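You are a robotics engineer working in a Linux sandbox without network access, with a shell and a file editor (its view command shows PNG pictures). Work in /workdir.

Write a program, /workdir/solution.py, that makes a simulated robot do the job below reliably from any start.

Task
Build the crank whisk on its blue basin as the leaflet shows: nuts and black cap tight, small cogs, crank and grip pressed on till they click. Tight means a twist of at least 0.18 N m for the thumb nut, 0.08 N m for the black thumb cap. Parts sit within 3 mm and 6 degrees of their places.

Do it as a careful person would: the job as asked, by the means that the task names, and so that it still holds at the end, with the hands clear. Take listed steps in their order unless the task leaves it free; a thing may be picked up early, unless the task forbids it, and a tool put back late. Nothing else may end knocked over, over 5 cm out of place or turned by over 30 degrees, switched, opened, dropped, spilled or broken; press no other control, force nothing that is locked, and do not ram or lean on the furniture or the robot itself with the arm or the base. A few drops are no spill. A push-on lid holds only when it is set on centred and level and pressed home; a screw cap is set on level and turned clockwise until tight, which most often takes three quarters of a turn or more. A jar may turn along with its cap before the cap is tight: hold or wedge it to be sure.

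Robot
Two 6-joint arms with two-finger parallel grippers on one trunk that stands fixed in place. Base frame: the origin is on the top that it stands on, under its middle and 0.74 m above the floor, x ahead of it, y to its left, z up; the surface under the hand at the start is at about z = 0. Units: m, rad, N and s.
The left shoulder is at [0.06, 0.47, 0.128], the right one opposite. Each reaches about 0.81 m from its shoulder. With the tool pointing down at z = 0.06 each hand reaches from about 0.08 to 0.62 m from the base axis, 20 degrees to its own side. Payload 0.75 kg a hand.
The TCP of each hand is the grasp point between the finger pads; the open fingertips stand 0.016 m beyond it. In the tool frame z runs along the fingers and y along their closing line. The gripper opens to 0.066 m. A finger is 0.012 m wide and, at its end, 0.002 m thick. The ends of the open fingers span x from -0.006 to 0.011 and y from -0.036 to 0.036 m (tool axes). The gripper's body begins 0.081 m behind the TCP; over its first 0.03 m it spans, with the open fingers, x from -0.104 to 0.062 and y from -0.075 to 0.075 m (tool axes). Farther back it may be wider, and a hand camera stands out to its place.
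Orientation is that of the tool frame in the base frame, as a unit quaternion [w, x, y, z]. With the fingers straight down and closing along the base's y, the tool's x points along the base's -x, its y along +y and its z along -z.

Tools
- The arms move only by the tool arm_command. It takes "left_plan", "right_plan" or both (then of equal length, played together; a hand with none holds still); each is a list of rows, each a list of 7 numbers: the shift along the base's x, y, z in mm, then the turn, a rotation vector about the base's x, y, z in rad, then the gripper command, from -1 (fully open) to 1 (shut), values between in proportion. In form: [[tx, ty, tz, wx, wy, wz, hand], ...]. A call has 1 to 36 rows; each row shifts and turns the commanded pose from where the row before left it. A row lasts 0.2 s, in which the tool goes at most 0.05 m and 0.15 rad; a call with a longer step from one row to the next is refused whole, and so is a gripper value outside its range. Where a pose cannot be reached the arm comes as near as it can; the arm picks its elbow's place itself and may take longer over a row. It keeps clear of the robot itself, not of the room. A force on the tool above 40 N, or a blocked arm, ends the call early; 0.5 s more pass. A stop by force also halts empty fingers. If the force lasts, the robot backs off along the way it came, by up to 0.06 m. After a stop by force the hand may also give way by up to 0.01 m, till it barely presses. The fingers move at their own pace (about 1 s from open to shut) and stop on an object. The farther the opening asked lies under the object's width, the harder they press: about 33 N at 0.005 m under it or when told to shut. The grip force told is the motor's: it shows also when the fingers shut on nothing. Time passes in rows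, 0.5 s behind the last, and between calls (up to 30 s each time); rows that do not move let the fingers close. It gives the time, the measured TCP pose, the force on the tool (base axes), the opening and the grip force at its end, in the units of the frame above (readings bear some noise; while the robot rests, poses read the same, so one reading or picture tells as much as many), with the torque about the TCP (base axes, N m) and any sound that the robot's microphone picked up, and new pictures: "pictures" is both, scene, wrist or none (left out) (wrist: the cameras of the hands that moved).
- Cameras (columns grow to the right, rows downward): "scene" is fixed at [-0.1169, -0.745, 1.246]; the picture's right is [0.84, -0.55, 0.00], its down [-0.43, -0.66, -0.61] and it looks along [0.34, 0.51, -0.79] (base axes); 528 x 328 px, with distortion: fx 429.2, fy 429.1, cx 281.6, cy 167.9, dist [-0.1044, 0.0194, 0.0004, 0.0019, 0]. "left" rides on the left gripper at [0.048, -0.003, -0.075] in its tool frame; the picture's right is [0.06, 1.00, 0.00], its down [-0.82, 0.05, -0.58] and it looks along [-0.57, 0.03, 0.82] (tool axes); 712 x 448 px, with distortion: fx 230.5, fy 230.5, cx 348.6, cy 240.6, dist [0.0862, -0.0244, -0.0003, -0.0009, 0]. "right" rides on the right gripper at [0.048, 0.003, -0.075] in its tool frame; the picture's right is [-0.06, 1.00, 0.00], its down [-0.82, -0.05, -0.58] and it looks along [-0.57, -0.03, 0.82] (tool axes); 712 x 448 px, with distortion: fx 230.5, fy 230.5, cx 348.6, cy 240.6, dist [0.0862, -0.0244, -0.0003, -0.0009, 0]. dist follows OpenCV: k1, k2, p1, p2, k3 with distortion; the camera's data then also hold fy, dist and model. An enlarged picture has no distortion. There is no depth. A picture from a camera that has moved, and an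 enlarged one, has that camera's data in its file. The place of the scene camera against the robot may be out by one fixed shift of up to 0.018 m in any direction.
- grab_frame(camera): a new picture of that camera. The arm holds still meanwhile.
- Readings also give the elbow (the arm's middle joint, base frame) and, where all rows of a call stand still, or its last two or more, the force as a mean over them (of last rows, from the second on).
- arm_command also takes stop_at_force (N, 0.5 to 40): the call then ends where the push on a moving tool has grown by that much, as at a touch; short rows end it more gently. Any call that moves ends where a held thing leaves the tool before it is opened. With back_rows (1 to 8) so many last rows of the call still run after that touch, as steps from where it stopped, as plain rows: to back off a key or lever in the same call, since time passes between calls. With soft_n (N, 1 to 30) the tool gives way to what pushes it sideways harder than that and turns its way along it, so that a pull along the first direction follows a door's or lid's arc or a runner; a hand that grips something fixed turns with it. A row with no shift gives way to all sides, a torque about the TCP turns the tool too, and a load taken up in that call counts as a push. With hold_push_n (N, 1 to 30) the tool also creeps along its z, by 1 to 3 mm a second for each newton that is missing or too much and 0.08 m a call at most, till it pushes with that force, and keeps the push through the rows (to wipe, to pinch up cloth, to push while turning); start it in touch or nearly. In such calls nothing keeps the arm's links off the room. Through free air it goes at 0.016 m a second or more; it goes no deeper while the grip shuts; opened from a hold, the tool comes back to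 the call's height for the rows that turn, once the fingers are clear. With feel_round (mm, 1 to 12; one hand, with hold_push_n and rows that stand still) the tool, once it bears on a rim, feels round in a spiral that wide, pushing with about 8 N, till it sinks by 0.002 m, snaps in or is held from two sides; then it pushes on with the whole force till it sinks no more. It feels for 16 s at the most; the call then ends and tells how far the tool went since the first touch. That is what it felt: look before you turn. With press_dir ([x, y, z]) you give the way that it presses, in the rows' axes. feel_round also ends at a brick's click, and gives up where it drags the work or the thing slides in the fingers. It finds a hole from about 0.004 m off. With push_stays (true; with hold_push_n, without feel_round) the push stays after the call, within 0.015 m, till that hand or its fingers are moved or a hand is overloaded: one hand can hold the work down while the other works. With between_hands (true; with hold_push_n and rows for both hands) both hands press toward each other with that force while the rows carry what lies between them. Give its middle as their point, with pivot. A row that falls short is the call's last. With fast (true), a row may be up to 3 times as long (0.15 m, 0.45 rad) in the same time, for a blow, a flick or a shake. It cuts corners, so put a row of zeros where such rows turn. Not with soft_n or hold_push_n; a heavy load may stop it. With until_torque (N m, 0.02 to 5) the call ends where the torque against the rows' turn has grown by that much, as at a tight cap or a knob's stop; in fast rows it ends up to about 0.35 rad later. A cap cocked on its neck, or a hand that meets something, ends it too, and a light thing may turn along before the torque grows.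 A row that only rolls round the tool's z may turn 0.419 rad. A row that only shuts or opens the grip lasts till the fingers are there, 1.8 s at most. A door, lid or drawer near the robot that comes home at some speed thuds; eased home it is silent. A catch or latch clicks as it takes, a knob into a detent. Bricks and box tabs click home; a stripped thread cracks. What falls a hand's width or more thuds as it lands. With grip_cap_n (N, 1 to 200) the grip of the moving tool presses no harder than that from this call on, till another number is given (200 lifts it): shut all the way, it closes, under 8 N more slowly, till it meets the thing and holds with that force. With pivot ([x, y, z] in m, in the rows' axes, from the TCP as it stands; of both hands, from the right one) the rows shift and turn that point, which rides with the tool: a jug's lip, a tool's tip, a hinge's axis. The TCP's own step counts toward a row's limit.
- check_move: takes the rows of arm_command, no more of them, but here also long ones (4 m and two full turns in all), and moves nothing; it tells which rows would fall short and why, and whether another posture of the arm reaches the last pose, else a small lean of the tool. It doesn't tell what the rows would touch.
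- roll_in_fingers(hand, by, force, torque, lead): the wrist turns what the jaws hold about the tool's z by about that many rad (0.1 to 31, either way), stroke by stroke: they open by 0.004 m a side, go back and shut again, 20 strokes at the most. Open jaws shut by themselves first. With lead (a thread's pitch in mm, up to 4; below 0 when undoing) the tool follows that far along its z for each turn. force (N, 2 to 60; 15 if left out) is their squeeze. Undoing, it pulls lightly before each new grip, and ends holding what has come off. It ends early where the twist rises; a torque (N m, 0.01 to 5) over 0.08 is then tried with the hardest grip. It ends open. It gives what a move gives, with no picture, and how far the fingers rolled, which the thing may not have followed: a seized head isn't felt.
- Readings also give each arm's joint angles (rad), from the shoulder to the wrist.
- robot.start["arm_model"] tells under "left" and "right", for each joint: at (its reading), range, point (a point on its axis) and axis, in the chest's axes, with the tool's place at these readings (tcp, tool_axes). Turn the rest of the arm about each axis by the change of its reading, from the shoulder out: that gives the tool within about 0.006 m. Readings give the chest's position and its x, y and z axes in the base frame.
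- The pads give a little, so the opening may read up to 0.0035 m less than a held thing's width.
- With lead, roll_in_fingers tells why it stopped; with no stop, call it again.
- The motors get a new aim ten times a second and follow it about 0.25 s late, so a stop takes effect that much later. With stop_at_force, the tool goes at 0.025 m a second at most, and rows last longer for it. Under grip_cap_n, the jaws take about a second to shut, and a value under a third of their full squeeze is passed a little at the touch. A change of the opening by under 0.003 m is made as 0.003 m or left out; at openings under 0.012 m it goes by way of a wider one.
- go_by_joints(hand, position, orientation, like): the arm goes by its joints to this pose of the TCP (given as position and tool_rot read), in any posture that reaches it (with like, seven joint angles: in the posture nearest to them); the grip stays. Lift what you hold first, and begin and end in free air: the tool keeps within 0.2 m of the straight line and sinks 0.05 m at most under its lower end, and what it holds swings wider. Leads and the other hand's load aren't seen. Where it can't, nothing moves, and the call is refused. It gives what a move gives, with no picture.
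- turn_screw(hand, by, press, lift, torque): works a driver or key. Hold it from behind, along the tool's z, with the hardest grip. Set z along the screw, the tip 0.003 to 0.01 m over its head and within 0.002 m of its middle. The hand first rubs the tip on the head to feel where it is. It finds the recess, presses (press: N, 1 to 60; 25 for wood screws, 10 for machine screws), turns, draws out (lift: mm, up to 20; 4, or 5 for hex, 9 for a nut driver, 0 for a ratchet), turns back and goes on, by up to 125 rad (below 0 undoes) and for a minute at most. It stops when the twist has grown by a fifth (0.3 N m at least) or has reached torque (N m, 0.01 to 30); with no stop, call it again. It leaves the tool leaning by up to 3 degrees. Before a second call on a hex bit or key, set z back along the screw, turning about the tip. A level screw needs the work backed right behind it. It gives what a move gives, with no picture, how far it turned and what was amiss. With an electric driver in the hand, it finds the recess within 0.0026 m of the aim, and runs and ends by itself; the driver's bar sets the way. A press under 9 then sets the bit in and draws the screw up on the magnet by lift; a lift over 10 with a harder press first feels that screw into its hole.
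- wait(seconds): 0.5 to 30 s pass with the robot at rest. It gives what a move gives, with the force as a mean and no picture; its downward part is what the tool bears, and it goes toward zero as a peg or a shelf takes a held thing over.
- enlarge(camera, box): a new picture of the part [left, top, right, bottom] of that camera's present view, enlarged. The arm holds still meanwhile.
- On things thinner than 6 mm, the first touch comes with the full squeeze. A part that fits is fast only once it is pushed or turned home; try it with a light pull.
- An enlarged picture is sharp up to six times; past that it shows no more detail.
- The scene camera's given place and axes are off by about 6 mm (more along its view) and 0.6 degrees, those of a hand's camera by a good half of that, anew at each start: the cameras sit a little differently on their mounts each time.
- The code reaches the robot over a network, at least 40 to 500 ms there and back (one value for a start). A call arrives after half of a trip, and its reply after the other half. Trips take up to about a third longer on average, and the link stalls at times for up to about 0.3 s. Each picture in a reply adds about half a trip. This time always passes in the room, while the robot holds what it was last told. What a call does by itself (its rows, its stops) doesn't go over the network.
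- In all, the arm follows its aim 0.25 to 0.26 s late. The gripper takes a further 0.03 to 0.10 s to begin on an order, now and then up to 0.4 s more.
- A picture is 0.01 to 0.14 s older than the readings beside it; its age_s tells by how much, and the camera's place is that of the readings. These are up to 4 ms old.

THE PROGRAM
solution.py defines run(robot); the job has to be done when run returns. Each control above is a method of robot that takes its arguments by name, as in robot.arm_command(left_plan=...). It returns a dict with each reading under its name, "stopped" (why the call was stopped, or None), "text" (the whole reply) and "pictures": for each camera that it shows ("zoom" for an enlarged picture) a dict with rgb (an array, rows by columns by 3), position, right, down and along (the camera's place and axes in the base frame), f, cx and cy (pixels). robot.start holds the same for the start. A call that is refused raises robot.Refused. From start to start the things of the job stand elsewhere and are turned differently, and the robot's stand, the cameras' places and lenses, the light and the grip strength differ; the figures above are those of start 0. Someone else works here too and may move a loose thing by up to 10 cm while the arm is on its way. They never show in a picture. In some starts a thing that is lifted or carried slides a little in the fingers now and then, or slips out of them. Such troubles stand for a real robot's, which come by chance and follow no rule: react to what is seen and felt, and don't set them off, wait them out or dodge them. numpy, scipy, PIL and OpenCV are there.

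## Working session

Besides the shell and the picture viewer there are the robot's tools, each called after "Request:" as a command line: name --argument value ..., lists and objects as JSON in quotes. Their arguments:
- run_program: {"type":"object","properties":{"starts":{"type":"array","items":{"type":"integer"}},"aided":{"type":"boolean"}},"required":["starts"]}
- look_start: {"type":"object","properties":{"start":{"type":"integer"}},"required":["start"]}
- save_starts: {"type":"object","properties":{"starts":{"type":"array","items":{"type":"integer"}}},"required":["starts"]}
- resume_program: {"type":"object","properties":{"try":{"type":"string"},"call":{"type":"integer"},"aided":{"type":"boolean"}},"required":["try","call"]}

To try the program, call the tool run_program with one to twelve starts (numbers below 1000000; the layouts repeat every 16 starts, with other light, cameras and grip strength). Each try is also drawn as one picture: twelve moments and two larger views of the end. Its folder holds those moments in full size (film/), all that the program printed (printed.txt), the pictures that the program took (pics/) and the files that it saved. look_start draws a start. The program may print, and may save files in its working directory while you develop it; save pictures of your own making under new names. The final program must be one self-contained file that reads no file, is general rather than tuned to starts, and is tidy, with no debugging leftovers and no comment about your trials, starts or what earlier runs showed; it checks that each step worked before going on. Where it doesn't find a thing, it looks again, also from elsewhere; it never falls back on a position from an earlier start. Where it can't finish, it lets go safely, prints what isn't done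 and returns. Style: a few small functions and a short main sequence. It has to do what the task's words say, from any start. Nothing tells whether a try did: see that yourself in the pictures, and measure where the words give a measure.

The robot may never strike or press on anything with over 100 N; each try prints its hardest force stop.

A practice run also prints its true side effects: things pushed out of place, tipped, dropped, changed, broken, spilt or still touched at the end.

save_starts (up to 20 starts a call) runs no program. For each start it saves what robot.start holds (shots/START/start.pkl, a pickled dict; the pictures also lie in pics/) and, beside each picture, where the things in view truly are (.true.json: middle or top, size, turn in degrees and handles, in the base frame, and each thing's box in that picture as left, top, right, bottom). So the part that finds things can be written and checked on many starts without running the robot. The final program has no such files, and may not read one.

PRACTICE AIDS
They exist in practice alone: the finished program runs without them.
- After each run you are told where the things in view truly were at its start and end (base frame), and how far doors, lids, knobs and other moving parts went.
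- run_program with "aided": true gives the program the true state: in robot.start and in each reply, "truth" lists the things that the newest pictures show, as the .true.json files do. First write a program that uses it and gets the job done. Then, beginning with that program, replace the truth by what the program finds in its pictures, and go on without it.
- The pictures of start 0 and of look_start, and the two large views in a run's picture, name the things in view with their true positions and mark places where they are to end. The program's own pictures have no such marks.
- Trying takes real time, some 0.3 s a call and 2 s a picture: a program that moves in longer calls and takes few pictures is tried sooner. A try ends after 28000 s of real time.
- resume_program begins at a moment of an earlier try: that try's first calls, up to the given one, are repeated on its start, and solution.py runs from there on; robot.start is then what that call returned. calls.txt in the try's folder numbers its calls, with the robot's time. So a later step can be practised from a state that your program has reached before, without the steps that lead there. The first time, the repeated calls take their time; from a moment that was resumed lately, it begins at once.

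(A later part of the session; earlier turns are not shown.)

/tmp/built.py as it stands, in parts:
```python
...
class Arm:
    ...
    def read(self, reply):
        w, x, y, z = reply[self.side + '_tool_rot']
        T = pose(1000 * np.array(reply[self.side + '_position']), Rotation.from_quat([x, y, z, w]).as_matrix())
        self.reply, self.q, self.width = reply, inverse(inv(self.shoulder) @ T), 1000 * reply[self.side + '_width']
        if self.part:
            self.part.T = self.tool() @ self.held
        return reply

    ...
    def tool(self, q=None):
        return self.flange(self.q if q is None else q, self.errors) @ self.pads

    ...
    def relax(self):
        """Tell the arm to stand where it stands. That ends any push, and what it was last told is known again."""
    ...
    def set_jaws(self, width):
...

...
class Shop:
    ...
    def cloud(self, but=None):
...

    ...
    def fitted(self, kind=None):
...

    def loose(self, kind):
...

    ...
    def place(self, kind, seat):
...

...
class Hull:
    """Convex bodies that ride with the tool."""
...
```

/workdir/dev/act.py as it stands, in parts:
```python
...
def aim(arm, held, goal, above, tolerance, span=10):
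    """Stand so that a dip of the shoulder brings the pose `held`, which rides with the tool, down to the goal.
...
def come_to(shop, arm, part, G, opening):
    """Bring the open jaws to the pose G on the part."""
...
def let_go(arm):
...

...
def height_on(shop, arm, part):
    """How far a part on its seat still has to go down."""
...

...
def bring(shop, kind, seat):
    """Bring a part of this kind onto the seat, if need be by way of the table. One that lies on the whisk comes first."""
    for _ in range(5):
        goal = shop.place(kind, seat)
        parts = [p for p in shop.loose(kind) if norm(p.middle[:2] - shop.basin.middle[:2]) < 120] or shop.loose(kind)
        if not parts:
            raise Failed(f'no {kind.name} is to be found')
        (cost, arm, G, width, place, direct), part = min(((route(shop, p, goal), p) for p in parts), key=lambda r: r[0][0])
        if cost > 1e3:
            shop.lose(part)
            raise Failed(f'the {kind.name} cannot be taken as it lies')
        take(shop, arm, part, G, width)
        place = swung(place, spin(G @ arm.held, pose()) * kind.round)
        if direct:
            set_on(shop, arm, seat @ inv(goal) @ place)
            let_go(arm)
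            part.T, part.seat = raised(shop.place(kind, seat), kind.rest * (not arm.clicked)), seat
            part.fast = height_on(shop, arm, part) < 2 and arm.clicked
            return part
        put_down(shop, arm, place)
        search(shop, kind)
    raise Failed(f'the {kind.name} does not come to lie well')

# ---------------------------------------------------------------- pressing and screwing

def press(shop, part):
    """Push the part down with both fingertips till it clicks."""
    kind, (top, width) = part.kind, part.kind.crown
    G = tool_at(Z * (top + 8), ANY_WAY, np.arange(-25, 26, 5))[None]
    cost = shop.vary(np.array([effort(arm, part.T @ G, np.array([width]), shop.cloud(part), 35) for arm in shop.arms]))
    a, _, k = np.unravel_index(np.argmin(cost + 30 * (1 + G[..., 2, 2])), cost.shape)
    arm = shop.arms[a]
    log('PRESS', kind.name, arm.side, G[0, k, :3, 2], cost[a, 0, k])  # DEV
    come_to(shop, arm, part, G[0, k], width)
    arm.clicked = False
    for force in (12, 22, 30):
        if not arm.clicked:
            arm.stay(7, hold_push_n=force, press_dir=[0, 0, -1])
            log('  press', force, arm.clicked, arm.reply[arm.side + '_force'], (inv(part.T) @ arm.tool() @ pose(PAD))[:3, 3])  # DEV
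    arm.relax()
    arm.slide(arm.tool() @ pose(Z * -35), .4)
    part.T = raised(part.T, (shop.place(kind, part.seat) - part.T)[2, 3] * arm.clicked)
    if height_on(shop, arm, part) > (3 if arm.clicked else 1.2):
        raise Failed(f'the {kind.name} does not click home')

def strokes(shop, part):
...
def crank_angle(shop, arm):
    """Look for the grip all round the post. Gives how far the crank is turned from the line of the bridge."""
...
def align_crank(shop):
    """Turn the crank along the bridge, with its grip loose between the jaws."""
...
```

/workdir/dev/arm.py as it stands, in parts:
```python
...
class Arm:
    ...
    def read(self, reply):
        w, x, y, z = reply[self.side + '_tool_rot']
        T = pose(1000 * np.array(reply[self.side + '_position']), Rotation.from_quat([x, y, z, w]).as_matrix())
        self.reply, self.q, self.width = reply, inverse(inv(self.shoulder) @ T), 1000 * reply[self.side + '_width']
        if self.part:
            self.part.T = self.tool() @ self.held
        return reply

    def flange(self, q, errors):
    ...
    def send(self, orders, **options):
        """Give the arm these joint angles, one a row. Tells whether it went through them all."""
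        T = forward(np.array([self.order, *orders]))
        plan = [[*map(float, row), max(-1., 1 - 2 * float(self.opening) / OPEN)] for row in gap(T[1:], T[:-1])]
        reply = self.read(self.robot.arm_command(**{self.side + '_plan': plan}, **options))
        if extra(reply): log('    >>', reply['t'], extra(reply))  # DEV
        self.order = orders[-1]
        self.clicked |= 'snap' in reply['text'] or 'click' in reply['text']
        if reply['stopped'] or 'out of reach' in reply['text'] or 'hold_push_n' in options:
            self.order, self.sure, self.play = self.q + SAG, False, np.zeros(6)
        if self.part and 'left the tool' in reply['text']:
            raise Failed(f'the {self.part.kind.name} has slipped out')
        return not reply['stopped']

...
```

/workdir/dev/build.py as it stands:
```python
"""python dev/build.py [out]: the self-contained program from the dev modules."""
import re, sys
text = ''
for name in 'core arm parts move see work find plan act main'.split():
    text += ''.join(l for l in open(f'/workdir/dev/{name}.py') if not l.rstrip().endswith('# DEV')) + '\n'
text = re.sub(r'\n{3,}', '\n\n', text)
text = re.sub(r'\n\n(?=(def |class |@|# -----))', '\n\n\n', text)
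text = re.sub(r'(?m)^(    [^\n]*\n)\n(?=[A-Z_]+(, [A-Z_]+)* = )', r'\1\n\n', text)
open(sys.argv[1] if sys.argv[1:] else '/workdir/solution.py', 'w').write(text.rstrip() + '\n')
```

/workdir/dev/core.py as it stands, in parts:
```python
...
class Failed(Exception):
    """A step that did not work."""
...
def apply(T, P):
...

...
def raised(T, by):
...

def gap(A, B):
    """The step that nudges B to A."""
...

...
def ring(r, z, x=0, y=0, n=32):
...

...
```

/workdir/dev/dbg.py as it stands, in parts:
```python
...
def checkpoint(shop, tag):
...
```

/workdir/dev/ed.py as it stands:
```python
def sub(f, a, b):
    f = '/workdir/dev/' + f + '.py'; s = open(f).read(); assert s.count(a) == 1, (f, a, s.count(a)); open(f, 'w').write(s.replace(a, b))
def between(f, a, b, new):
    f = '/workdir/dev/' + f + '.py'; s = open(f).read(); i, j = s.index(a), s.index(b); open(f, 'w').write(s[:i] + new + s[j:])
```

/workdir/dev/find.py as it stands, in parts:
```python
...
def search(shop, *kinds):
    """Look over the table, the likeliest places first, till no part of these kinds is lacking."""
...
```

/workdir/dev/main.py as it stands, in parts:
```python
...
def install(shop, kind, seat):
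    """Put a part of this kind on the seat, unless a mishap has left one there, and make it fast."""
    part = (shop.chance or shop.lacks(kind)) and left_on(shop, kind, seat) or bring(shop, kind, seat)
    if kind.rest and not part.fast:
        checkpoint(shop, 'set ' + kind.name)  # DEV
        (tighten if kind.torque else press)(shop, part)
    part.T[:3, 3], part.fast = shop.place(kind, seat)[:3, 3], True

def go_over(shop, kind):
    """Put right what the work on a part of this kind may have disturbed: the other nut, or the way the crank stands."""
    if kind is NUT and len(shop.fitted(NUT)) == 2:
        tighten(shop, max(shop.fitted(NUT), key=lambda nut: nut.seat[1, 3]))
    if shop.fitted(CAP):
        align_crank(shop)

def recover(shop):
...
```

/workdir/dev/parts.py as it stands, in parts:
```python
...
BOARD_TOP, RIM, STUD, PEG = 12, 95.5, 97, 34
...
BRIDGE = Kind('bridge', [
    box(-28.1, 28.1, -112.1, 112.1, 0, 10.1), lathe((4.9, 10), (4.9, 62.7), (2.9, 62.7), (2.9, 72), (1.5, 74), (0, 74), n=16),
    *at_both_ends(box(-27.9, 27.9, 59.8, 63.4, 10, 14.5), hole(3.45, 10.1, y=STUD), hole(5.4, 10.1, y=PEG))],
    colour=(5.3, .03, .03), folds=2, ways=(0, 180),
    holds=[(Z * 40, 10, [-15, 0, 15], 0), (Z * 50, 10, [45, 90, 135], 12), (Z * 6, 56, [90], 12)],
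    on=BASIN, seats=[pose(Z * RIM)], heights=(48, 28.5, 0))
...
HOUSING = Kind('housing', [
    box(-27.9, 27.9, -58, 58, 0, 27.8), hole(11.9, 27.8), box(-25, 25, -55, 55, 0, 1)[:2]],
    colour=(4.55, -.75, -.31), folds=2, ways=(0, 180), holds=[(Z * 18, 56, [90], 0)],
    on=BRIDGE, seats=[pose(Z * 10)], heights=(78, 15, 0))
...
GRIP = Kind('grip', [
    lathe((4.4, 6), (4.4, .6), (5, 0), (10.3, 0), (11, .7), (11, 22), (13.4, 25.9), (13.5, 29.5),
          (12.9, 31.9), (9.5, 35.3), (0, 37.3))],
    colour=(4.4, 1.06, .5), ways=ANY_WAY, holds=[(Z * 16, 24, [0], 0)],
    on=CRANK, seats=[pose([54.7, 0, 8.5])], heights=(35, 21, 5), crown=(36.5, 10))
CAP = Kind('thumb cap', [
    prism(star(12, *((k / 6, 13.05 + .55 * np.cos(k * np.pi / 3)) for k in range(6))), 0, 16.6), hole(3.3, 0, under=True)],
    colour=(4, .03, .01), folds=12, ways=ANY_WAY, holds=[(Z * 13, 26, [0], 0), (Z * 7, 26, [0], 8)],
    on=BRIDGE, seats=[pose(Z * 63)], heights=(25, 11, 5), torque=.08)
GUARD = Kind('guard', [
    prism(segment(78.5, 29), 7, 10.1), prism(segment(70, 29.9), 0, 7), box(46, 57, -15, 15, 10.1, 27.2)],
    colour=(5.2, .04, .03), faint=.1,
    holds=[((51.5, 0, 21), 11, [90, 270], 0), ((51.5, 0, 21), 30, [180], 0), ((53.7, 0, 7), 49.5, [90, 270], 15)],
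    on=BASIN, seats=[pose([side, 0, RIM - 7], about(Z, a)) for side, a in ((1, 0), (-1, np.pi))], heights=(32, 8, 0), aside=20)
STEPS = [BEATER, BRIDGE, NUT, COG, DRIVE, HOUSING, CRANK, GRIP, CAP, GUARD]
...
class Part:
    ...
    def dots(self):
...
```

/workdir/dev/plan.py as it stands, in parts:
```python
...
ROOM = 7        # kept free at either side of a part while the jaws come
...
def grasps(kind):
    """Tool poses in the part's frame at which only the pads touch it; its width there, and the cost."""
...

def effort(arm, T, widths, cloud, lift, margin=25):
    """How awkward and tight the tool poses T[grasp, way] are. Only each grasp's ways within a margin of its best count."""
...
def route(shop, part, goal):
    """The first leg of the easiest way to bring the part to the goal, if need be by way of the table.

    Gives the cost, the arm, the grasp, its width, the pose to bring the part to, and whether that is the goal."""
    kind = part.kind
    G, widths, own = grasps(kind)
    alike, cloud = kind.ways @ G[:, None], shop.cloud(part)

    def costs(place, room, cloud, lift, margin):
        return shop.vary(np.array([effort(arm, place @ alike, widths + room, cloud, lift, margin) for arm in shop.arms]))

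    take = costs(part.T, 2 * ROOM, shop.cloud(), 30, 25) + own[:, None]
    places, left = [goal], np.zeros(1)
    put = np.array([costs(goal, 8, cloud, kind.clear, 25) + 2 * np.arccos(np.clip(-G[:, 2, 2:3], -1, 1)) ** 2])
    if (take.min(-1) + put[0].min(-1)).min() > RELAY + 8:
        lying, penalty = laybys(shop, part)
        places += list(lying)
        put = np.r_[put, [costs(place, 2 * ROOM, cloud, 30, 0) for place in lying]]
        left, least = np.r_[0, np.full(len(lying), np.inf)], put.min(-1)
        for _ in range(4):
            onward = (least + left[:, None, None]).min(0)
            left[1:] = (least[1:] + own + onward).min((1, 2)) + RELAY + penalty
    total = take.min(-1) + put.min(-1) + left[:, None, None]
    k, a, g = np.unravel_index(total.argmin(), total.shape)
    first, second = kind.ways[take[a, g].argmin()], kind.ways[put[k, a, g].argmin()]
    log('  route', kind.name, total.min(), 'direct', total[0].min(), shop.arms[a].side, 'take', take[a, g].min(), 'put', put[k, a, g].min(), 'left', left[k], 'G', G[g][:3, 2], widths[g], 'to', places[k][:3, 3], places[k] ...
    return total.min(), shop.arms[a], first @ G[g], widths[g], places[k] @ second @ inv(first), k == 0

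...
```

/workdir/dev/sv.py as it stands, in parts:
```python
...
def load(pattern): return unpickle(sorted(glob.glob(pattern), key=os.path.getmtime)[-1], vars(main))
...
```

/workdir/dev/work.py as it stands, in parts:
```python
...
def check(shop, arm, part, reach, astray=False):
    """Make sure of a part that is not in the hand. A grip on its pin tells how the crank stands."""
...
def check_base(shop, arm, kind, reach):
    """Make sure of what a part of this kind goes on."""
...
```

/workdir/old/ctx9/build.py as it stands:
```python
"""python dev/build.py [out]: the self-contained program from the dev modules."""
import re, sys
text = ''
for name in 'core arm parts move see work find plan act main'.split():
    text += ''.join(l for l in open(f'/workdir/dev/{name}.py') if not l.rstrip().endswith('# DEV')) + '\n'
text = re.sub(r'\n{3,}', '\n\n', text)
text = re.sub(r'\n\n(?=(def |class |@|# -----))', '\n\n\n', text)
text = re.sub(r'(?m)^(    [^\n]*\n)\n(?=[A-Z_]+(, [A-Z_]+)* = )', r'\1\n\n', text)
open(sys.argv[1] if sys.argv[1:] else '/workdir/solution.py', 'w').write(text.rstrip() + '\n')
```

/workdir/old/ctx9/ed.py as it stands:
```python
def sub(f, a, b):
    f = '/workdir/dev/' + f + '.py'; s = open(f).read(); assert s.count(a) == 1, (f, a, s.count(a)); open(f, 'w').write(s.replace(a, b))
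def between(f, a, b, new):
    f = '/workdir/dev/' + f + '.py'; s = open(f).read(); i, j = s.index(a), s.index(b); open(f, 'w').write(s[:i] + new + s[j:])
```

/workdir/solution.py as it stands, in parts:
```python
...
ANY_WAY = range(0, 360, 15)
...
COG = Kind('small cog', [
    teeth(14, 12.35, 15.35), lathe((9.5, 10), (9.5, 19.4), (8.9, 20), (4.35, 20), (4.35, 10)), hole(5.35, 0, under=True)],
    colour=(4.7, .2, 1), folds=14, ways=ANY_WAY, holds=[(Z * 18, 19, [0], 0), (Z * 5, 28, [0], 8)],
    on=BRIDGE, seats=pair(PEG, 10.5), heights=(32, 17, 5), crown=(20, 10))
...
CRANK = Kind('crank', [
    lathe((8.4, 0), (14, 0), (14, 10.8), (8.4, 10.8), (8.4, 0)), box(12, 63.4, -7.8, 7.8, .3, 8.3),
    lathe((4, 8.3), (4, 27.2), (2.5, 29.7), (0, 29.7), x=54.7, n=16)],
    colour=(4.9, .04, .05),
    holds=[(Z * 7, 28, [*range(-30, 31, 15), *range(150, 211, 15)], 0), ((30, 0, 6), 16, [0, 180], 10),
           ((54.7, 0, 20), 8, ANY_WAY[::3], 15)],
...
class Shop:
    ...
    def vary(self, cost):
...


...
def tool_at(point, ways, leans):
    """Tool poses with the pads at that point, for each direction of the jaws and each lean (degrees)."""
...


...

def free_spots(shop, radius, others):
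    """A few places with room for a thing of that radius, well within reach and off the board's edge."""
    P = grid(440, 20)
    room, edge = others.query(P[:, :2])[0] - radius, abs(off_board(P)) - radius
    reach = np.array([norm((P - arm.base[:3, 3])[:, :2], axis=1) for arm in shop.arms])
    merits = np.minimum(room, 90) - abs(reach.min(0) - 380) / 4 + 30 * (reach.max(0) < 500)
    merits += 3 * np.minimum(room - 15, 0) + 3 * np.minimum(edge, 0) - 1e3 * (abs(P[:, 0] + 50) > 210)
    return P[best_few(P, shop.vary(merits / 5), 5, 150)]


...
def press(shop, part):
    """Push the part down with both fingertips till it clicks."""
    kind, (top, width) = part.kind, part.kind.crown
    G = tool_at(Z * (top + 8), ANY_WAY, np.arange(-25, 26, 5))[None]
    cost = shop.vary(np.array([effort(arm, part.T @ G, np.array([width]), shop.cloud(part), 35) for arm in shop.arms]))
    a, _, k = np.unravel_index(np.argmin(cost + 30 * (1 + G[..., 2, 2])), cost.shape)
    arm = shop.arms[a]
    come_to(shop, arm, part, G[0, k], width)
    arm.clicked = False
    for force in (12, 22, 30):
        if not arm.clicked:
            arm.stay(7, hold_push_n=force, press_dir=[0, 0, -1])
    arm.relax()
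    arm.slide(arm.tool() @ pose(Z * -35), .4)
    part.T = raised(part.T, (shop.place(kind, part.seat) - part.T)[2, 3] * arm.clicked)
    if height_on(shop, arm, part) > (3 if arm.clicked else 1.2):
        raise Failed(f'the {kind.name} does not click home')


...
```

```bash
cd /workdir && cat > /tmp/t40.py <<'E'
from sv import *
d='/workdir/runs/038_start96'
n=re.search(r'CK searched call (\d+)',open(d+'/log.txt').read())[1]
shop=load(d+f'/ck/*_{n}.pkl')
def hidden(shop, kind, eyes, T):
    sights = np.linspace(eyes[:, None], apply(inv(T) @ shop.basin.T, ring(76, RIM)), 60)
    return np.any([(sights @ p[:, :3].T + p[:, 3]).max(-1) < 0 for p in Hull(*kind.bodies[:2]).planes], (0, 1)).mean(1)
for kind in STEPS:
    for seat in kind.seats:
        goal=shop.place(kind,seat); part=shop.loose(kind)[0]
        if kind in (HOUSING,BRIDGE,GUARD) and seat is kind.seats[0]:
            G,w,own=grasps(kind)
            eyes=(G@shop.arms[1].mount)[:,:3,3]
            top = max(p.dots[:, 2].max() for p in shop.fitted()) - goal[2, 3]
            a,b=hidden(shop,kind,eyes,raised(goal,max(top+10,kind.clear))),hidden(shop,kind,eyes,raised(goal,kind.narrow+8))
            print(kind.name,top)
            for g,x,y,ww,e in zip(G,a,b,w,eyes):
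                if g[2,2]<-.3 and (kind is HOUSING or max(x,y)>.6): print('  ',ww,g[:3,2].round(2),g[:3,0].round(2),e.round(),x.round(2),y.round(2))
        part.T,part.seat,part.fast=goal,seat,True
E
dev/py /tmp/t40.py | head -70; for f in runs/03[5-8]_start*/log.txt; do awk '/route housing/{g=$0; sub(/.* G /,"",g); sub(/ 56 to.*/,"",g); c=0; on=1; s=""} on&&/see whisk/{s=s" "$3; c++; if(c==2){print g, s; on=0}}' $f; done
```

```text
bridge 28.5
   10 [ 0.    0.92 -0.38] [-0.   -0.38 -0.92] [ -2. -97.  41.] 0.97 0.75
   10 [ 0.    0.87 -0.5 ] [-0.   -0.5  -0.87] [ -2. -97.  53.] 0.62 0.56
   56 [ 0.    0.71 -0.71] [-0.   -0.71 -0.71] [ -2. -93.  34.] 1.0 0.97
   56 [ 0.    0.61 -0.79] [-0.   -0.79 -0.61] [ -2. -88.  46.] 0.81 0.62
   56 [ 0.    0.5  -0.87] [-0.   -0.87 -0.5 ] [ -2. -82.  57.] 0.62 0.5
[ 0.    0.13 -0.99]  0.84 0.78
[ 0.    0.38 -0.92]  0.67 0.81
[-0.   -0.26 -0.97]  0.92 0.86
[-0.   -0.26 -0.97]  0.81 0.85
[ 0.    0.13 -0.99]  0.74 0.75
[ 0.    0.38 -0.92]  0.57 0.77
[-0.   -0.5  -0.87]  0.91 0.88
[ 0.    0.38 -0.92]  0.37 0.33
[-0.   -0.26 -0.97]  0.78 0.84
[ 0.    0.26 -0.97]  0.73 0.75
[ 0.    0.26 -0.97]  0 0.18
[-0.   -0.26 -0.97]  0.89 0.86
[-0.   -0.38 -0.92]  0.92 0.87
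[-0.   -0.13 -0.99]  0.9 0.77
[ 0.    0.38 -0.92]  0.76 0.77
[ 0.    0.26 -0.97]  0.91 0.77
[-0.   -0.38 -0.92]  0.91 0.84
[ 0.    0.38 -0.92]  0.91 0.86Traceback (most recent call last):
  File "/tmp/t40.py", line 15, in <module>
    a,b=hidden(shop,kind,eyes,raised(goal,max(top+10,kind.clear))),hidden(shop,kind,eyes,raised(goal,kind.narrow+8))
        ~~~~~~^^^^^^^^^^^^^^^^^^^^^^^^^^^^^^^^^^^^^^^^^^^^^^^^^^^^
  File "/tmp/t40.py", line 7, in hidden
    return np.any([(sights @ p[:, :3].T + p[:, 3]).max(-1) < 0 for p in Hull(*kind.bodies[:2]).planes], (0, 1)).mean(1)
                                                                        ~~~~^^^^^^^^^^^^^^^^^^
  File "/workdir/dev/move.py", line 69, in __init__
    self.planes = [np.float32(np.unique(ConvexHull(b.reshape(-1, 3)).equations.round(3), axis=0)) for b in bodies]
                                        ~~~~~~~~~~^^^^^^^^^^^^^^^^^^
  File "scipy/spatial/_qhull.pyx", line 2492, in scipy.spatial._qhull.ConvexHull.__init__
  File "scipy/spatial/_qhull.pyx", line 356, in scipy.spatial._qhull._Qhull.__init__
scipy.spatial._qhull.QhullError: QH6154 Qhull precision error: Initial simplex is flat (facet 1 is coplanar with the interior point)

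While executing:  | qhull i Qt
Options selected for Qhull 2020.2.r 2020/08/31:
  run-id 1626542099  incidence  Qtriangulate  _pre-merge  _zero-centrum
  _max-width 24  Error-roundoff 3.9e-14  _one-merge 2.7e-13
  _near-inside 1.3e-12  Visible-distance 7.7e-14  U-max-coplanar 7.7e-14
  Width-outside 1.5e-13  _wide-facet 4.6e-13  _maxoutside 3.1e-13

The input to qhull appears to be less than 3 dimensional, or a
computation has overflowed.

Qhull could not construct a clearly convex simplex from points:
- p8(v4): 7.3e-16    12    28
- p24(v3): -2.2e-15   -12    28
- p0(v2):    12     0    28
- p16(v1):   -12 1.5e-15    28

The center point is coplanar with a facet, or a vertex is coplanar
with a neighboring facet.  The maximum round off error for
computing distances is 3.9e-14.  The center point, facets and distances
to the center point are as follows:

center point -4.441e-16 3.643e-16     27.8

facet p24 p0 p16 distance=    0
facet p8 p0 p16 distance=    0
facet p8 p24 p16 distance=    0
facet p8 p24 p0 distance=    0

These points either have a maximum or minimum x-coordinate, or
they maximize the determinant for k coordinates.  Trial points
are first selected from points that maximize a coordinate.

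The min and max coordinates for each dimension are:
  0:     -11.9      11.9  difference= 23.8
  1:     -11.9      11.9  difference= 23.8
  2:      27.8      27.8  difference=    0

If the input should be full dimensional, you have several options that
may determine an initial simplex:
  - use 'QJ'  to joggle the input and make it full dimensional
  - use 'QbB' to scale the points to the unit cube
  - use 'QR0' to randomly rotate the input for different maximum points
  - use 'Qs'  to search all points for the initial simplex
  - use 'En'  to specify a maximum roundoff error less than 3.9e-14.
  - trace execution with 'T3' to see the determinant for each point.

If the input is lower dimensional:
  - use 'QJ' to joggle the input and make it full dimensional
  - use 'Qbk:0Bk:0' to delete coordinate k from the input.  You should
    pick the coordinate with the least range.  The hull will have the
    correct topology.
  - determine the flat containing the points, rotate the points
    into a coordinate plane, and delete the other coordinates.
  - add one or more points to make the input full dimensional.
```

```bash
cd /workdir && sed -i 's/kind.bodies\[:2\]/kind.bodies[:1]/' /tmp/t40.py && dev/py /tmp/t40.py 2>&1 | head -50
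```

```text
bridge 28.5
   10 [ 0.    0.92 -0.38] [-0.   -0.38 -0.92] [ -2. -97.  41.] 0.97 0.75
   10 [ 0.    0.87 -0.5 ] [-0.   -0.5  -0.87] [ -2. -97.  53.] 0.62 0.56
   56 [ 0.    0.71 -0.71] [-0.   -0.71 -0.71] [ -2. -93.  34.] 1.0 0.97
   56 [ 0.    0.61 -0.79] [-0.   -0.79 -0.61] [ -2. -88.  46.] 0.81 0.62
   56 [ 0.    0.5  -0.87] [-0.   -0.87 -0.5 ] [ -2. -82.  57.] 0.62 0.5
housing 62.0
   56 [ 0.    0.92 -0.38] [-0.   -0.38 -0.92] [ -2. -97.   9.] 0.0 0.0
   56 [ 0.    0.87 -0.5 ] [-0.   -0.5  -0.87] [ -2. -97.  21.] 0.0 0.47
   56 [ 0.    0.79 -0.61] [-0.   -0.61 -0.79] [ -2. -96.  34.] 0.28 0.47
   56 [ 0.    0.71 -0.71] [-0.   -0.71 -0.71] [ -2. -93.  46.] 0.47 0.47
   56 [ 0.    0.61 -0.79] [-0.   -0.79 -0.61] [ -2. -88.  58.] 0.5 0.5
   56 [ 0.    0.5  -0.87] [-0.   -0.87 -0.5 ] [ -2. -82.  69.] 0.56 0.38
   56 [ 0.    0.38 -0.92] [-0.   -0.92 -0.38] [ -2. -75.  80.] 0.66 0.28
   56 [ 0.    0.26 -0.97] [-0.   -0.97 -0.26] [ -2. -66.  89.] 0.69 0.25
   56 [ 0.    0.13 -0.99] [-0.   -0.99 -0.13] [ -2. -56.  97.] 0.59 0.22
   56 [ 0.  0. -1.] [-0. -1.  0.] [ -2. -46. 104.] 0.72 0.28
   56 [-0.   -0.13 -0.99] [-0.   -0.99  0.13] [ -2. -34. 109.] 0.62 0.41
   56 [-0.   -0.26 -0.97] [-0.   -0.97  0.26] [ -2. -22. 113.] 0.62 0.44
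   56 [-0.   -0.38 -0.92] [-0.   -0.92  0.38] [ -2.  -9. 115.] 0.62 0.44
   56 [-0.   -0.5  -0.87] [-0.   -0.87  0.5 ] [ -2.   3. 115.] 0.62 0.44
   56 [-0.   -0.61 -0.79] [-0.   -0.79  0.61] [ -2.  16. 114.] 0.62 0.44
   56 [-0.   -0.71 -0.71] [-0.   -0.71  0.71] [ -2.  28. 111.] 0.62 0.44
   56 [-0.   -0.79 -0.61] [-0.   -0.61  0.79] [ -2.  40. 106.] 0.75 0.34
   56 [-0.   -0.87 -0.5 ] [-0.   -0.5   0.87] [ -2.  51. 100.] 0.66 0.28
   56 [-0.   -0.92 -0.38] [-0.   -0.38  0.92] [-2. 62. 93.] 0.69 0.28
guard 102.71996554753815
```

```bash
cd /workdir && cat > /tmp/e40.py <<'E'
from ed import *
sub('plan', """    put = np.array([costs(goal, 8, cloud, kind.clear, 25) + 2 * np.arccos(np.clip(-G[:, 2, 2:3], -1, 1)) ** 2])
""", """    blind = 100 * np.maximum(-G[:, 2, :1] - .3, 0) * (kind is HOUSING)       # it hides the whisk from a low camera
    put = np.array([costs(goal, 8, cloud, kind.clear, 25) + 2 * np.arccos(np.clip(-G[:, 2, 2:3], -1, 1)) ** 2 + blind])
""")
sub('arm', """        self.clicked |= 'snap' in reply['text'] or 'click' in reply['text']
""", "")
sub('arm', """        if self.part:
            self.part.T = self.tool() @ self.held
        return reply
""", """        self.clicked |= 'snap' in reply['text'] or 'click' in reply['text']
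        if self.part:
            self.part.T = self.tool() @ self.held
        return reply
""")
sub('act', """            part.T, part.seat = raised(shop.place(kind, seat), kind.rest * (not arm.clicked)), seat
            part.fast = height_on(shop, arm, part) < 2 and arm.clicked
            return part
""", """            part.T, part.seat = raised(shop.place(kind, seat), kind.rest), seat
            part.fast = bool(kind.crown) and arm.clicked
            if not part.fast:
                height_on(shop, arm, part)
            return part
""")
sub('act', """    part.T = raised(part.T, (shop.place(kind, part.seat) - part.T)[2, 3] * arm.clicked)
    if height_on(shop, arm, part) > (3 if arm.clicked else 1.2):
        raise Failed(f'the {kind.name} does not click home')
""", """    if not arm.clicked and height_on(shop, arm, part) > 1.2:
        raise Failed(f'the {kind.name} does not click home')

def centre(shop, part):
    \"\"\"Shift a part that has play in its place till it lies in the middle of it.\"\"\"
    kind = part.kind
    for tolerance in np.linspace(1.5, 2.4, 4):
        place = shop.place(kind, part.seat)
        log('CENTRE', gap(part.T, place)[:2])  # DEV
        if norm(gap(part.T, place)[:2]) < tolerance:
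            return
        _, arm, G, width, *_ = route(shop, part, place)
        come_to(shop, arm, part, G, width + 2 * ROOM)
        arm.set_jaws(0)
        arm.relax()
        check_base(shop, arm, kind, 3)
        check(shop, arm, part, 2)
        place = shop.place(kind, part.seat)
        aim(arm, inv(arm.tool()) @ part.T, raised(place, (part.T - place)[2, 3]), 0, .4, kind.radius)
        let_go(arm)
        height_on(shop, arm, part)
    raise Failed(f'the {kind.name} does not stay in the middle of its place')
""")
sub('act', "# ---------------------------------------------------------------- pressing and screwing", "# ---------------------------------------------------------------- making fast")
sub('main', """    part.T[:3, 3], part.fast = shop.place(kind, seat)[:3, 3], True
""", """    if kind is GUARD:
        checkpoint(shop, 'set guard')  # DEV
        centre(shop, part)
    part.T[:3, 3], part.fast = shop.place(kind, seat)[:3, 3], True
""")
sub('main', """    if shop.fitted(CAP):
        align_crank(shop)
""", """    if kind is GRIP:
        crank_angle(shop, shop.arms[1])
    if shop.fitted(CAP):
        align_crank(shop)
""")
E
dev/py /tmp/e40.py && cat dev/sol_dev.py && grep -n "CK" runs/038_start108/log.txt | tail -8; grep -n "CK" runs/037_start82/log.txt | tail -4; cat dev/find.py | grep -n -A22 "^def overlook"
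```

```text
import sys; sys.path.insert(0, '/workdir/dev')
import main
from main import *
import traceback
def run(robot):
    if robot.start.get('truth') and robot.start.get('t', 0) < 1: STATE['start_truth'] = robot.start['truth']
    try:
        shop = restore(robot, vars(main))
        if not shop:
            shop = Shop(Spy(robot))
            get_ready(shop)
        if len(shop.parts) == 3:
            persist(shop, search, *STEPS)
            checkpoint(shop, 'searched')
        for kind in STEPS:
            for seat in kind.seats:
                if not any(np.allclose(p.seat, seat) and p.fast for p in shop.fitted(kind)):
                    log('INSTALL', kind.name, seat[:3, 3])
                    persist(shop, install, kind, seat)
                    checkpoint(shop, 'done ' + kind.name)
                    persist(shop, go_over, kind)
        for arm in shop.arms:
            park(shop, arm)
        log('ALL DONE', shop.arms[0].robot.t)
    except Exception:
        log('GAVE UP', traceback.format_exc()); print('gave up')
840:== CK set crank call 908 t 1398.3
861:== CK done crank call 928 t 1422.5
907:== CK set grip call 977 t 1489.1
928:== CK done grip call 996 t 1513.7
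970:== CK set thumb cap call 1035 t 1562.9
1024:== CK done thumb cap call 1101 t 1695.7
1074:== CK done guard call 1147 t 1759.8
1122:== CK done guard call 1194 t 1830.4
1067:== CK set thumb cap call 1139 t 1628.2
1132:== CK done thumb cap call 1219 t 1785.0
1198:== CK done guard call 1292 t 1892.1
1243:== CK done guard call 1340 t 1960.0
12:def overlook(shop, arm, P, distance):
13-    """Go to where the camera looks down on P, with the long side of its picture along the board."""
14-    lean, swing = (g.ravel() for g in np.meshgrid(np.linspace(0, 1.1, 12), np.linspace(-3, 3, 25)))
15-    T = np.concatenate([arm.facing(P, distance, lean, swing, arm.heading(P) + half) for half in (0, np.pi)])
16-    cost = shop.vary(strain(arm, T)) + np.maximum(200 - T[:, 2, 3], 0) / 5
17-    best = np.argsort(cost)[:60]
18-    travel(shop, arm, T[best[np.argmin(cost[best] + 25 - laden(arm).clearance(T[best], shop.cloud(arm.part)))]])
19-    arm.settle()
20-
21-def spot_leaflet(view, guess):
22-    """The fit of the leaflet where its lower part, shifted along the board, is brightest."""
23-    T = pose(np.outer(np.arange(-120, 120), Y)) @ guess
24-    paper = between(pose([-94, 0, 5]), pose([-64, 0, 60]), 8)[:, None, :3, 3] + np.outer(np.arange(-210, 210, 2), Y)
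25-    light = cv2.remap(view.levels[0], np.float32(view.pixels(apply(T, paper.reshape(-1, 3)))), None, cv2.INTER_LINEAR)
26-    T = T[np.maximum(light[..., 0], np.percentile(light[..., 0], 5)).mean(1).argmax()]
27-    return fit(LEAFLET.shape, T, [view], 5, lambda A: gap(A, T) / [3, 3, 1, .005, .005, .02])
28-
29-def find_leaflet(shop):
30-    """It stands behind the board."""
31-    arm, guess = shop.arms[1], shop.leaflet.T
32-    for y in (0, 120, -120):
33-        P = apply(guess, [-110, y, 15])
34-        overlook(shop, arm, P, 420)
```

```bash
cd /workdir && cat > /tmp/e41.py <<'E'
from ed import *
sub('act', """        if norm(gap(part.T, place)[:2]) < tolerance:
            return
        _, arm, G, width, *_ = route(shop, part, place)
""", """        if tolerance == 1.5: tolerance = .5  # DEV
        if norm(gap(part.T, place)[:2]) < tolerance:
            return
        cost, arm, G, width, *_ = route(shop, part, place)
        if cost > 1e3:
            break
""")
sub('act', "does not stay in the middle of its place", "is not in the middle of its place")
E
dev/py /tmp/e41.py && for t in 20 27 34; do dev/py /tmp/t$t.py 2>&1 | tail -2 | cut -c1-300; done; cat > /tmp/t41.py <<'E'
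from sv import *
for s in (88,96,102,108):
    d=f'/workdir/runs/038_start{s}'
    n=re.findall(r'CK done guard call (\d+)',open(d+'/log.txt').read())[-1]
    shop=load(d+f'/ck/*_{n}.pkl')
    for p in shop.fitted(GUARD):
        c,arm,G,w,place,direct=route(shop,p,shop.place(GUARD,p.seat))
        print(s,round(c,1),arm.side,w,G[:3,2].round(2),direct)
E
dev/py /tmp/t41.py 2>&1 | tail; cp dev/sol_dev.py solution.py
```

```text
-116.64787649551538 [-49.17  24.73 184.12]
0.8295161631566922
beater True 1.1 [[0.3]] False [100. 400.  12.] | beater True 0.4 [[0.]] False [100. 120.  12.] | bridge True 1.2 [[0.3]] False [-260.  220.    0.] | thumb nut True 2.1 [[0.]] False [120. 440.  12.] | thumb nut True 4.1 [[1.4]] False [-200.  100.    0.] | small cog True 2.2 [[0.8]] False [-200.  100.
88 0.6 left 30.0 [ 0.  0. -1.] True
88 1043.1 right 11.0 [ 0.    0.13 -0.99] True
96 37.4 left 30.0 [ 0.13 -0.   -0.99] True
96 0.6 left 30.0 [ 0.  0. -1.] True
102 0.4 right 30.0 [ 0.  0. -1.] True
102 1043.1 right 11.0 [ 0.    0.13 -0.99] True
108 4.2 right 30.0 [ 0.  0. -1.] True
108 0.2 right 30.0 [ 0.  0. -1.] True
```

```bash
cd /workdir && cat > /tmp/t41.py <<'E'
from sv import *
for s in (88,95,96,99,102,106,108):
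    d=f'/workdir/runs/038_start{s}'
    n=re.findall(r'CK done guard call (\d+)',open(d+'/log.txt').read())[-1]
    shop=load(d+f'/ck/*_{n}.pkl')
    G,widths,own=grasps(GUARD)
    for p in shop.fitted(GUARD):
        out=[]
        for room in (8,10,14):
            cost=np.array([effort(arm, p.T @ G[:, None], widths + room, shop.cloud(p), 35)[:, 0] + own for arm in shop.arms])
            a,g=np.unravel_index(cost.argmin(),cost.shape)
            out.append(f"{room}: {cost[a,g]:.1f} {shop.arms[a].side} {widths[g]} {G[g][:3,2].round(2)}")
        print(s,*out,sep=' | ')
    print('   ',[re.sub(r' to .*','',l)[14:] for l in open(d+'/log.txt') if 'route guard' in l])
E
dev/py /tmp/t41.py 2>&1 | cut -c1-330
```

```text
88 | 8: 0.1 left 30.0 [-0.13  0.   -0.99] | 10: 0.1 left 30.0 [-0.13  0.   -0.99] | 14: 0.1 left 30.0 [-0.13  0.   -0.99]
88 | 8: 16.1 left 11.0 [-0.   -0.26 -0.97] | 10: 19.1 left 11.0 [-0.   -0.26 -0.97] | 14: 1026.2 right 11.0 [ 0.    0.26 -0.97]
    ['16.662 direct 16.662 right take 0.475 put 16.186 left 0.0 G [ 0.    0.13 -0.99] 11.0\n', '16.337 direct 16.337 right take 0.151 put 16.186 left 0.0 G [ 0.    0.13 -0.99] 11.0\n', '1.087 direct 1.087 right take 0.511 put 0.577 left 0.0 G [ 0.  0. -1.] 30.0\n']
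95 | 8: 0.2 left 30.0 [-0.13  0.   -0.99] | 10: 0.2 left 30.0 [-0.13  0.   -0.99] | 14: 0.2 left 30.0 [-0.13  0.   -0.99]
95 | 8: 13.8 right 11.0 [ 0.    0.13 -0.99] | 10: 15.1 right 30.0 [ 0.13 -0.   -0.99] | 14: 19.1 right 30.0 [ 0.13 -0.   -0.99]
    ['14.041 direct 14.041 right take 0.494 put 13.547 left 0.0 G [ 0.    0.13 -0.99] 11.0\n', '13.997 direct 13.997 right take 0.45 put 13.547 left 0.0 G [ 0.    0.13 -0.99] 11.0\n', '0.863 direct 0.863 right take 0.49 put 0.373 left 0.0 G [ 0.  0. -1.] 30.0\n']
96 | 8: 14.5 left 11.0 [-0.   -0.13 -0.99] | 10: 17.7 left 11.0 [-0.   -0.13 -0.99] | 14: 1024.4 left 11.0 [-0.   -0.13 -0.99]
96 | 8: 0.2 left 30.0 [-0.13  0.   -0.99] | 10: 0.2 left 30.0 [-0.13  0.   -0.99] | 14: 0.2 left 30.0 [-0.13  0.   -0.99]
    ['17.139 direct 17.139 left take 2.203 put 14.936 left 0.0 G [-0.   -0.26 -0.97] 11.0\n', '35.406 direct 1043.33 right take 1.828 put 1.236 left 32.342 G [-0.   -0.5  -0.87] 11.0\n', '1.86 direct 1.86 right take 1.465 put 0.395 left 0.0 G [-0.13  0.   -0.99] 30.0\n']
99 | 8: 0.2 left 30.0 [-0.13  0.   -0.99] | 10: 0.2 left 30.0 [-0.13  0.   -0.99] | 14: 0.2 left 30.0 [-0.13  0.   -0.99]
99 | 8: 15.7 left 11.0 [-0.   -0.26 -0.97] | 10: 18.8 left 11.0 [-0.   -0.26 -0.97] | 14: 1026.7 right 11.0 [ 0.    0.26 -0.97]
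    ['37.752 direct 1027.133 right take 2.133 put 1.424 left 34.196 G [ 0.61 -0.   -0.79] 30.0\n', '37.751 direct 1027.169 right take 1.831 put 1.233 left 34.687 G [-0.   -0.5  -0.87] 11.0\n', '1027.133 direct 1027.133 right take 1.596 put 1025.537 left 0.0 G [ 0.    0.26 -0.97] 11.0\n', '16.915 direct 16.915 left take 0.262 put
102 | 8: 0.1 right 30.0 [-0.13  0.   -0.99] | 10: 0.1 right 30.0 [-0.13  0.   -0.99] | 14: 0.1 right 30.0 [-0.13  0.   -0.99]
102 | 8: 16.0 left 11.0 [-0.   -0.26 -0.97] | 10: 19.0 left 11.0 [-0.   -0.26 -0.97] | 14: 1026.4 right 11.0 [ 0.    0.26 -0.97]
    ['15.922 direct 15.922 right take 0.489 put 15.433 left 0.0 G [ 0.    0.13 -0.99] 11.0\n', '15.859 direct 15.859 right take 0.426 put 15.433 left 0.0 G [ 0.    0.13 -0.99] 11.0\n', '0.653 direct 0.653 right take 0.491 put 0.163 left 0.0 G [ 0.  0. -1.] 30.0\n']
106 | 8: 0.2 left 30.0 [-0.13  0.   -0.99] | 10: 0.2 left 30.0 [-0.13  0.   -0.99] | 14: 0.2 left 30.0 [-0.13  0.   -0.99]
106 | 8: 16.5 left 11.0 [-0.   -0.26 -0.97] | 10: 19.4 left 11.0 [-0.   -0.26 -0.97] | 14: 1026.8 right 11.0 [ 0.    0.26 -0.97]
    ['38.571 direct 1027.459 right take 2.102 put 1.42 left 35.049 G [ 0.61 -0.   -0.79] 30.0\n', '38.648 direct 1027.463 right take 1.888 put 1.148 left 35.612 G [-0.   -0.5  -0.87] 11.0\n', '1027.463 direct 1027.463 right take 1.586 put 1025.877 left 0.0 G [ 0.    0.26 -0.97] 11.0\n', '17.815 direct 17.815 left take 0.34 put 1
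108 | 8: 2.4 right 30.0 [ 0.  0. -1.] | 10: 2.4 right 30.0 [ 0.  0. -1.] | 14: 2.4 right 30.0 [ 0.  0. -1.]
108 | 8: 0.1 right 30.0 [ 0.  0. -1.] | 10: 0.1 right 30.0 [ 0.  0. -1.] | 14: 0.1 right 30.0 [ 0.  0. -1.]
    ['2.73 direct 2.73 right take 0.567 put 2.163 left 0.0 G [ 0.  0. -1.] 30.0\n', '3.619 direct 3.619 right take 1.456 put 2.163 left 0.0 G [ 0.  0. -1.] 30.0\n', '1.542 direct 1.542 right take 1.456 put 0.086 left 0.0 G [ 0.  0. -1.] 30.0\n']
```

```bash
cd /workdir && cat > /tmp/e42.py <<'E'
from ed import *
sub('act', """    kind = part.kind
    for tolerance in np.linspace(1.5, 2.4, 4):
""", """    kind, (G, widths, own) = part.kind, grasps(part.kind)
    for tolerance in np.linspace(1.5, 2.4, 4):
""")
sub('act', """        cost, arm, G, width, *_ = route(shop, part, place)
        if cost > 1e3:
            break
        come_to(shop, arm, part, G, width + 2 * ROOM)
""", """        arm, g = handiest(shop, part, G, widths + 8, own)
        come_to(shop, arm, part, G[g], widths[g] + 8)
""")
sub('act', """    G = tool_at(Z * (top + 8), ANY_WAY, np.arange(-25, 26, 5))[None]
    cost = shop.vary(np.array([effort(arm, part.T @ G, np.array([width]), shop.cloud(part), 35) for arm in shop.arms]))
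    a, _, k = np.unravel_index(np.argmin(cost + 30 * (1 + G[..., 2, 2])), cost.shape)
    arm = shop.arms[a]
    log('PRESS', kind.name, arm.side, G[0, k, :3, 2], cost[a, 0, k])  # DEV
    come_to(shop, arm, part, G[0, k], width)
""", """    G = tool_at(Z * (top + 8), ANY_WAY, np.arange(-25, 26, 5))
    arm, g = handiest(shop, part, G, np.full(len(G), width), 30 * (1 + G[:, 2, 2]))
    log('PRESS', kind.name, arm.side, G[g, :3, 2])  # DEV
    come_to(shop, arm, part, G[g], width)
""")
sub('plan', """def free_spots(""", """def handiest(shop, part, G, widths, own):
    \"\"\"The arm, and which of the tool poses G on the part, that take the least effort, with the poses' own cost added.\"\"\"
    cost = shop.vary(np.array([effort(arm, part.T @ G[:, None], widths, shop.cloud(part), 35)[:, 0] + own for arm in shop.arms]))
    a, g = np.unravel_index(cost.argmin(), cost.shape)
    log('  handiest', shop.arms[a].side, cost[a, g], widths[g], G[g, :3, 2])  # DEV
    return shop.arms[a], g

def free_spots(""")
E
dev/py /tmp/e42.py && cat > /tmp/t42.py <<'E'
from sv import *
import time
for s in (88,96,108):
    d=f'/workdir/runs/038_start{s}'
    for tag,kind in (('set small cog',COG),('set crank',CRANK),('set grip',GRIP)):
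        n=re.findall(rf'CK {tag} call (\d+)',open(d+'/log.txt').read())[-1]
        shop=load(d+f'/ck/*_{n}.pkl')
        part=[p for p in shop.fitted(kind) if not p.fast][0]; top,width=kind.crown
        G = tool_at(Z * (top + 8), ANY_WAY, np.arange(-25, 26, 5))
        t=time.time(); arm, g = handiest(shop, part, G, np.full(len(G), width), 30 * (1 + G[:, 2, 2]))
        print(s,tag,arm.side,G[g,:3,2].round(2),round(time.time()-t,2),[l.strip() for l in open(d+'/log.txt') if l.startswith('PRESS '+kind.name)][-1])
E
dev/py /tmp/t42.py; python dev/build.py | tail -3; cp dev/sol_dev.py solution.py
```

```text
88 set small cog right [ 0.04  0.08 -1.  ] 0.04 PRESS small cog right [ 0.04  0.08 -1.  ] 0.115
88 set crank left [ 0.25  0.07 -0.97] 0.02 PRESS crank left [ 0.25  0.07 -0.97] 2.051
88 set grip right [-0.12  0.12 -0.98] 0.02 PRESS grip right [-0.12  0.12 -0.98] 0.303
96 set small cog right [ 0.12  0.12 -0.98] 0.03 PRESS small cog right [ 0.12  0.12 -0.98] 0.143
96 set crank left [ 0.22  0.13 -0.97] 0.02 PRESS crank left [ 0.22  0.13 -0.97] 1.408
96 set grip right [-0.18  0.18 -0.97] 0.01 PRESS grip right [-0.18  0.18 -0.97] 0.277
108 set small cog right [ 0.  0. -1.] 0.03 PRESS small cog right [ 0.  0. -1.] 0.007
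108 set crank right [-0.08  0.04 -1.  ] 0.02 PRESS crank right [-0.08  0.04 -1.  ] 0.625
108 set grip right [-0.06  0.06 -1.  ] 0.02 PRESS grip right [-0.06  0.06 -1.  ] 0.056
```

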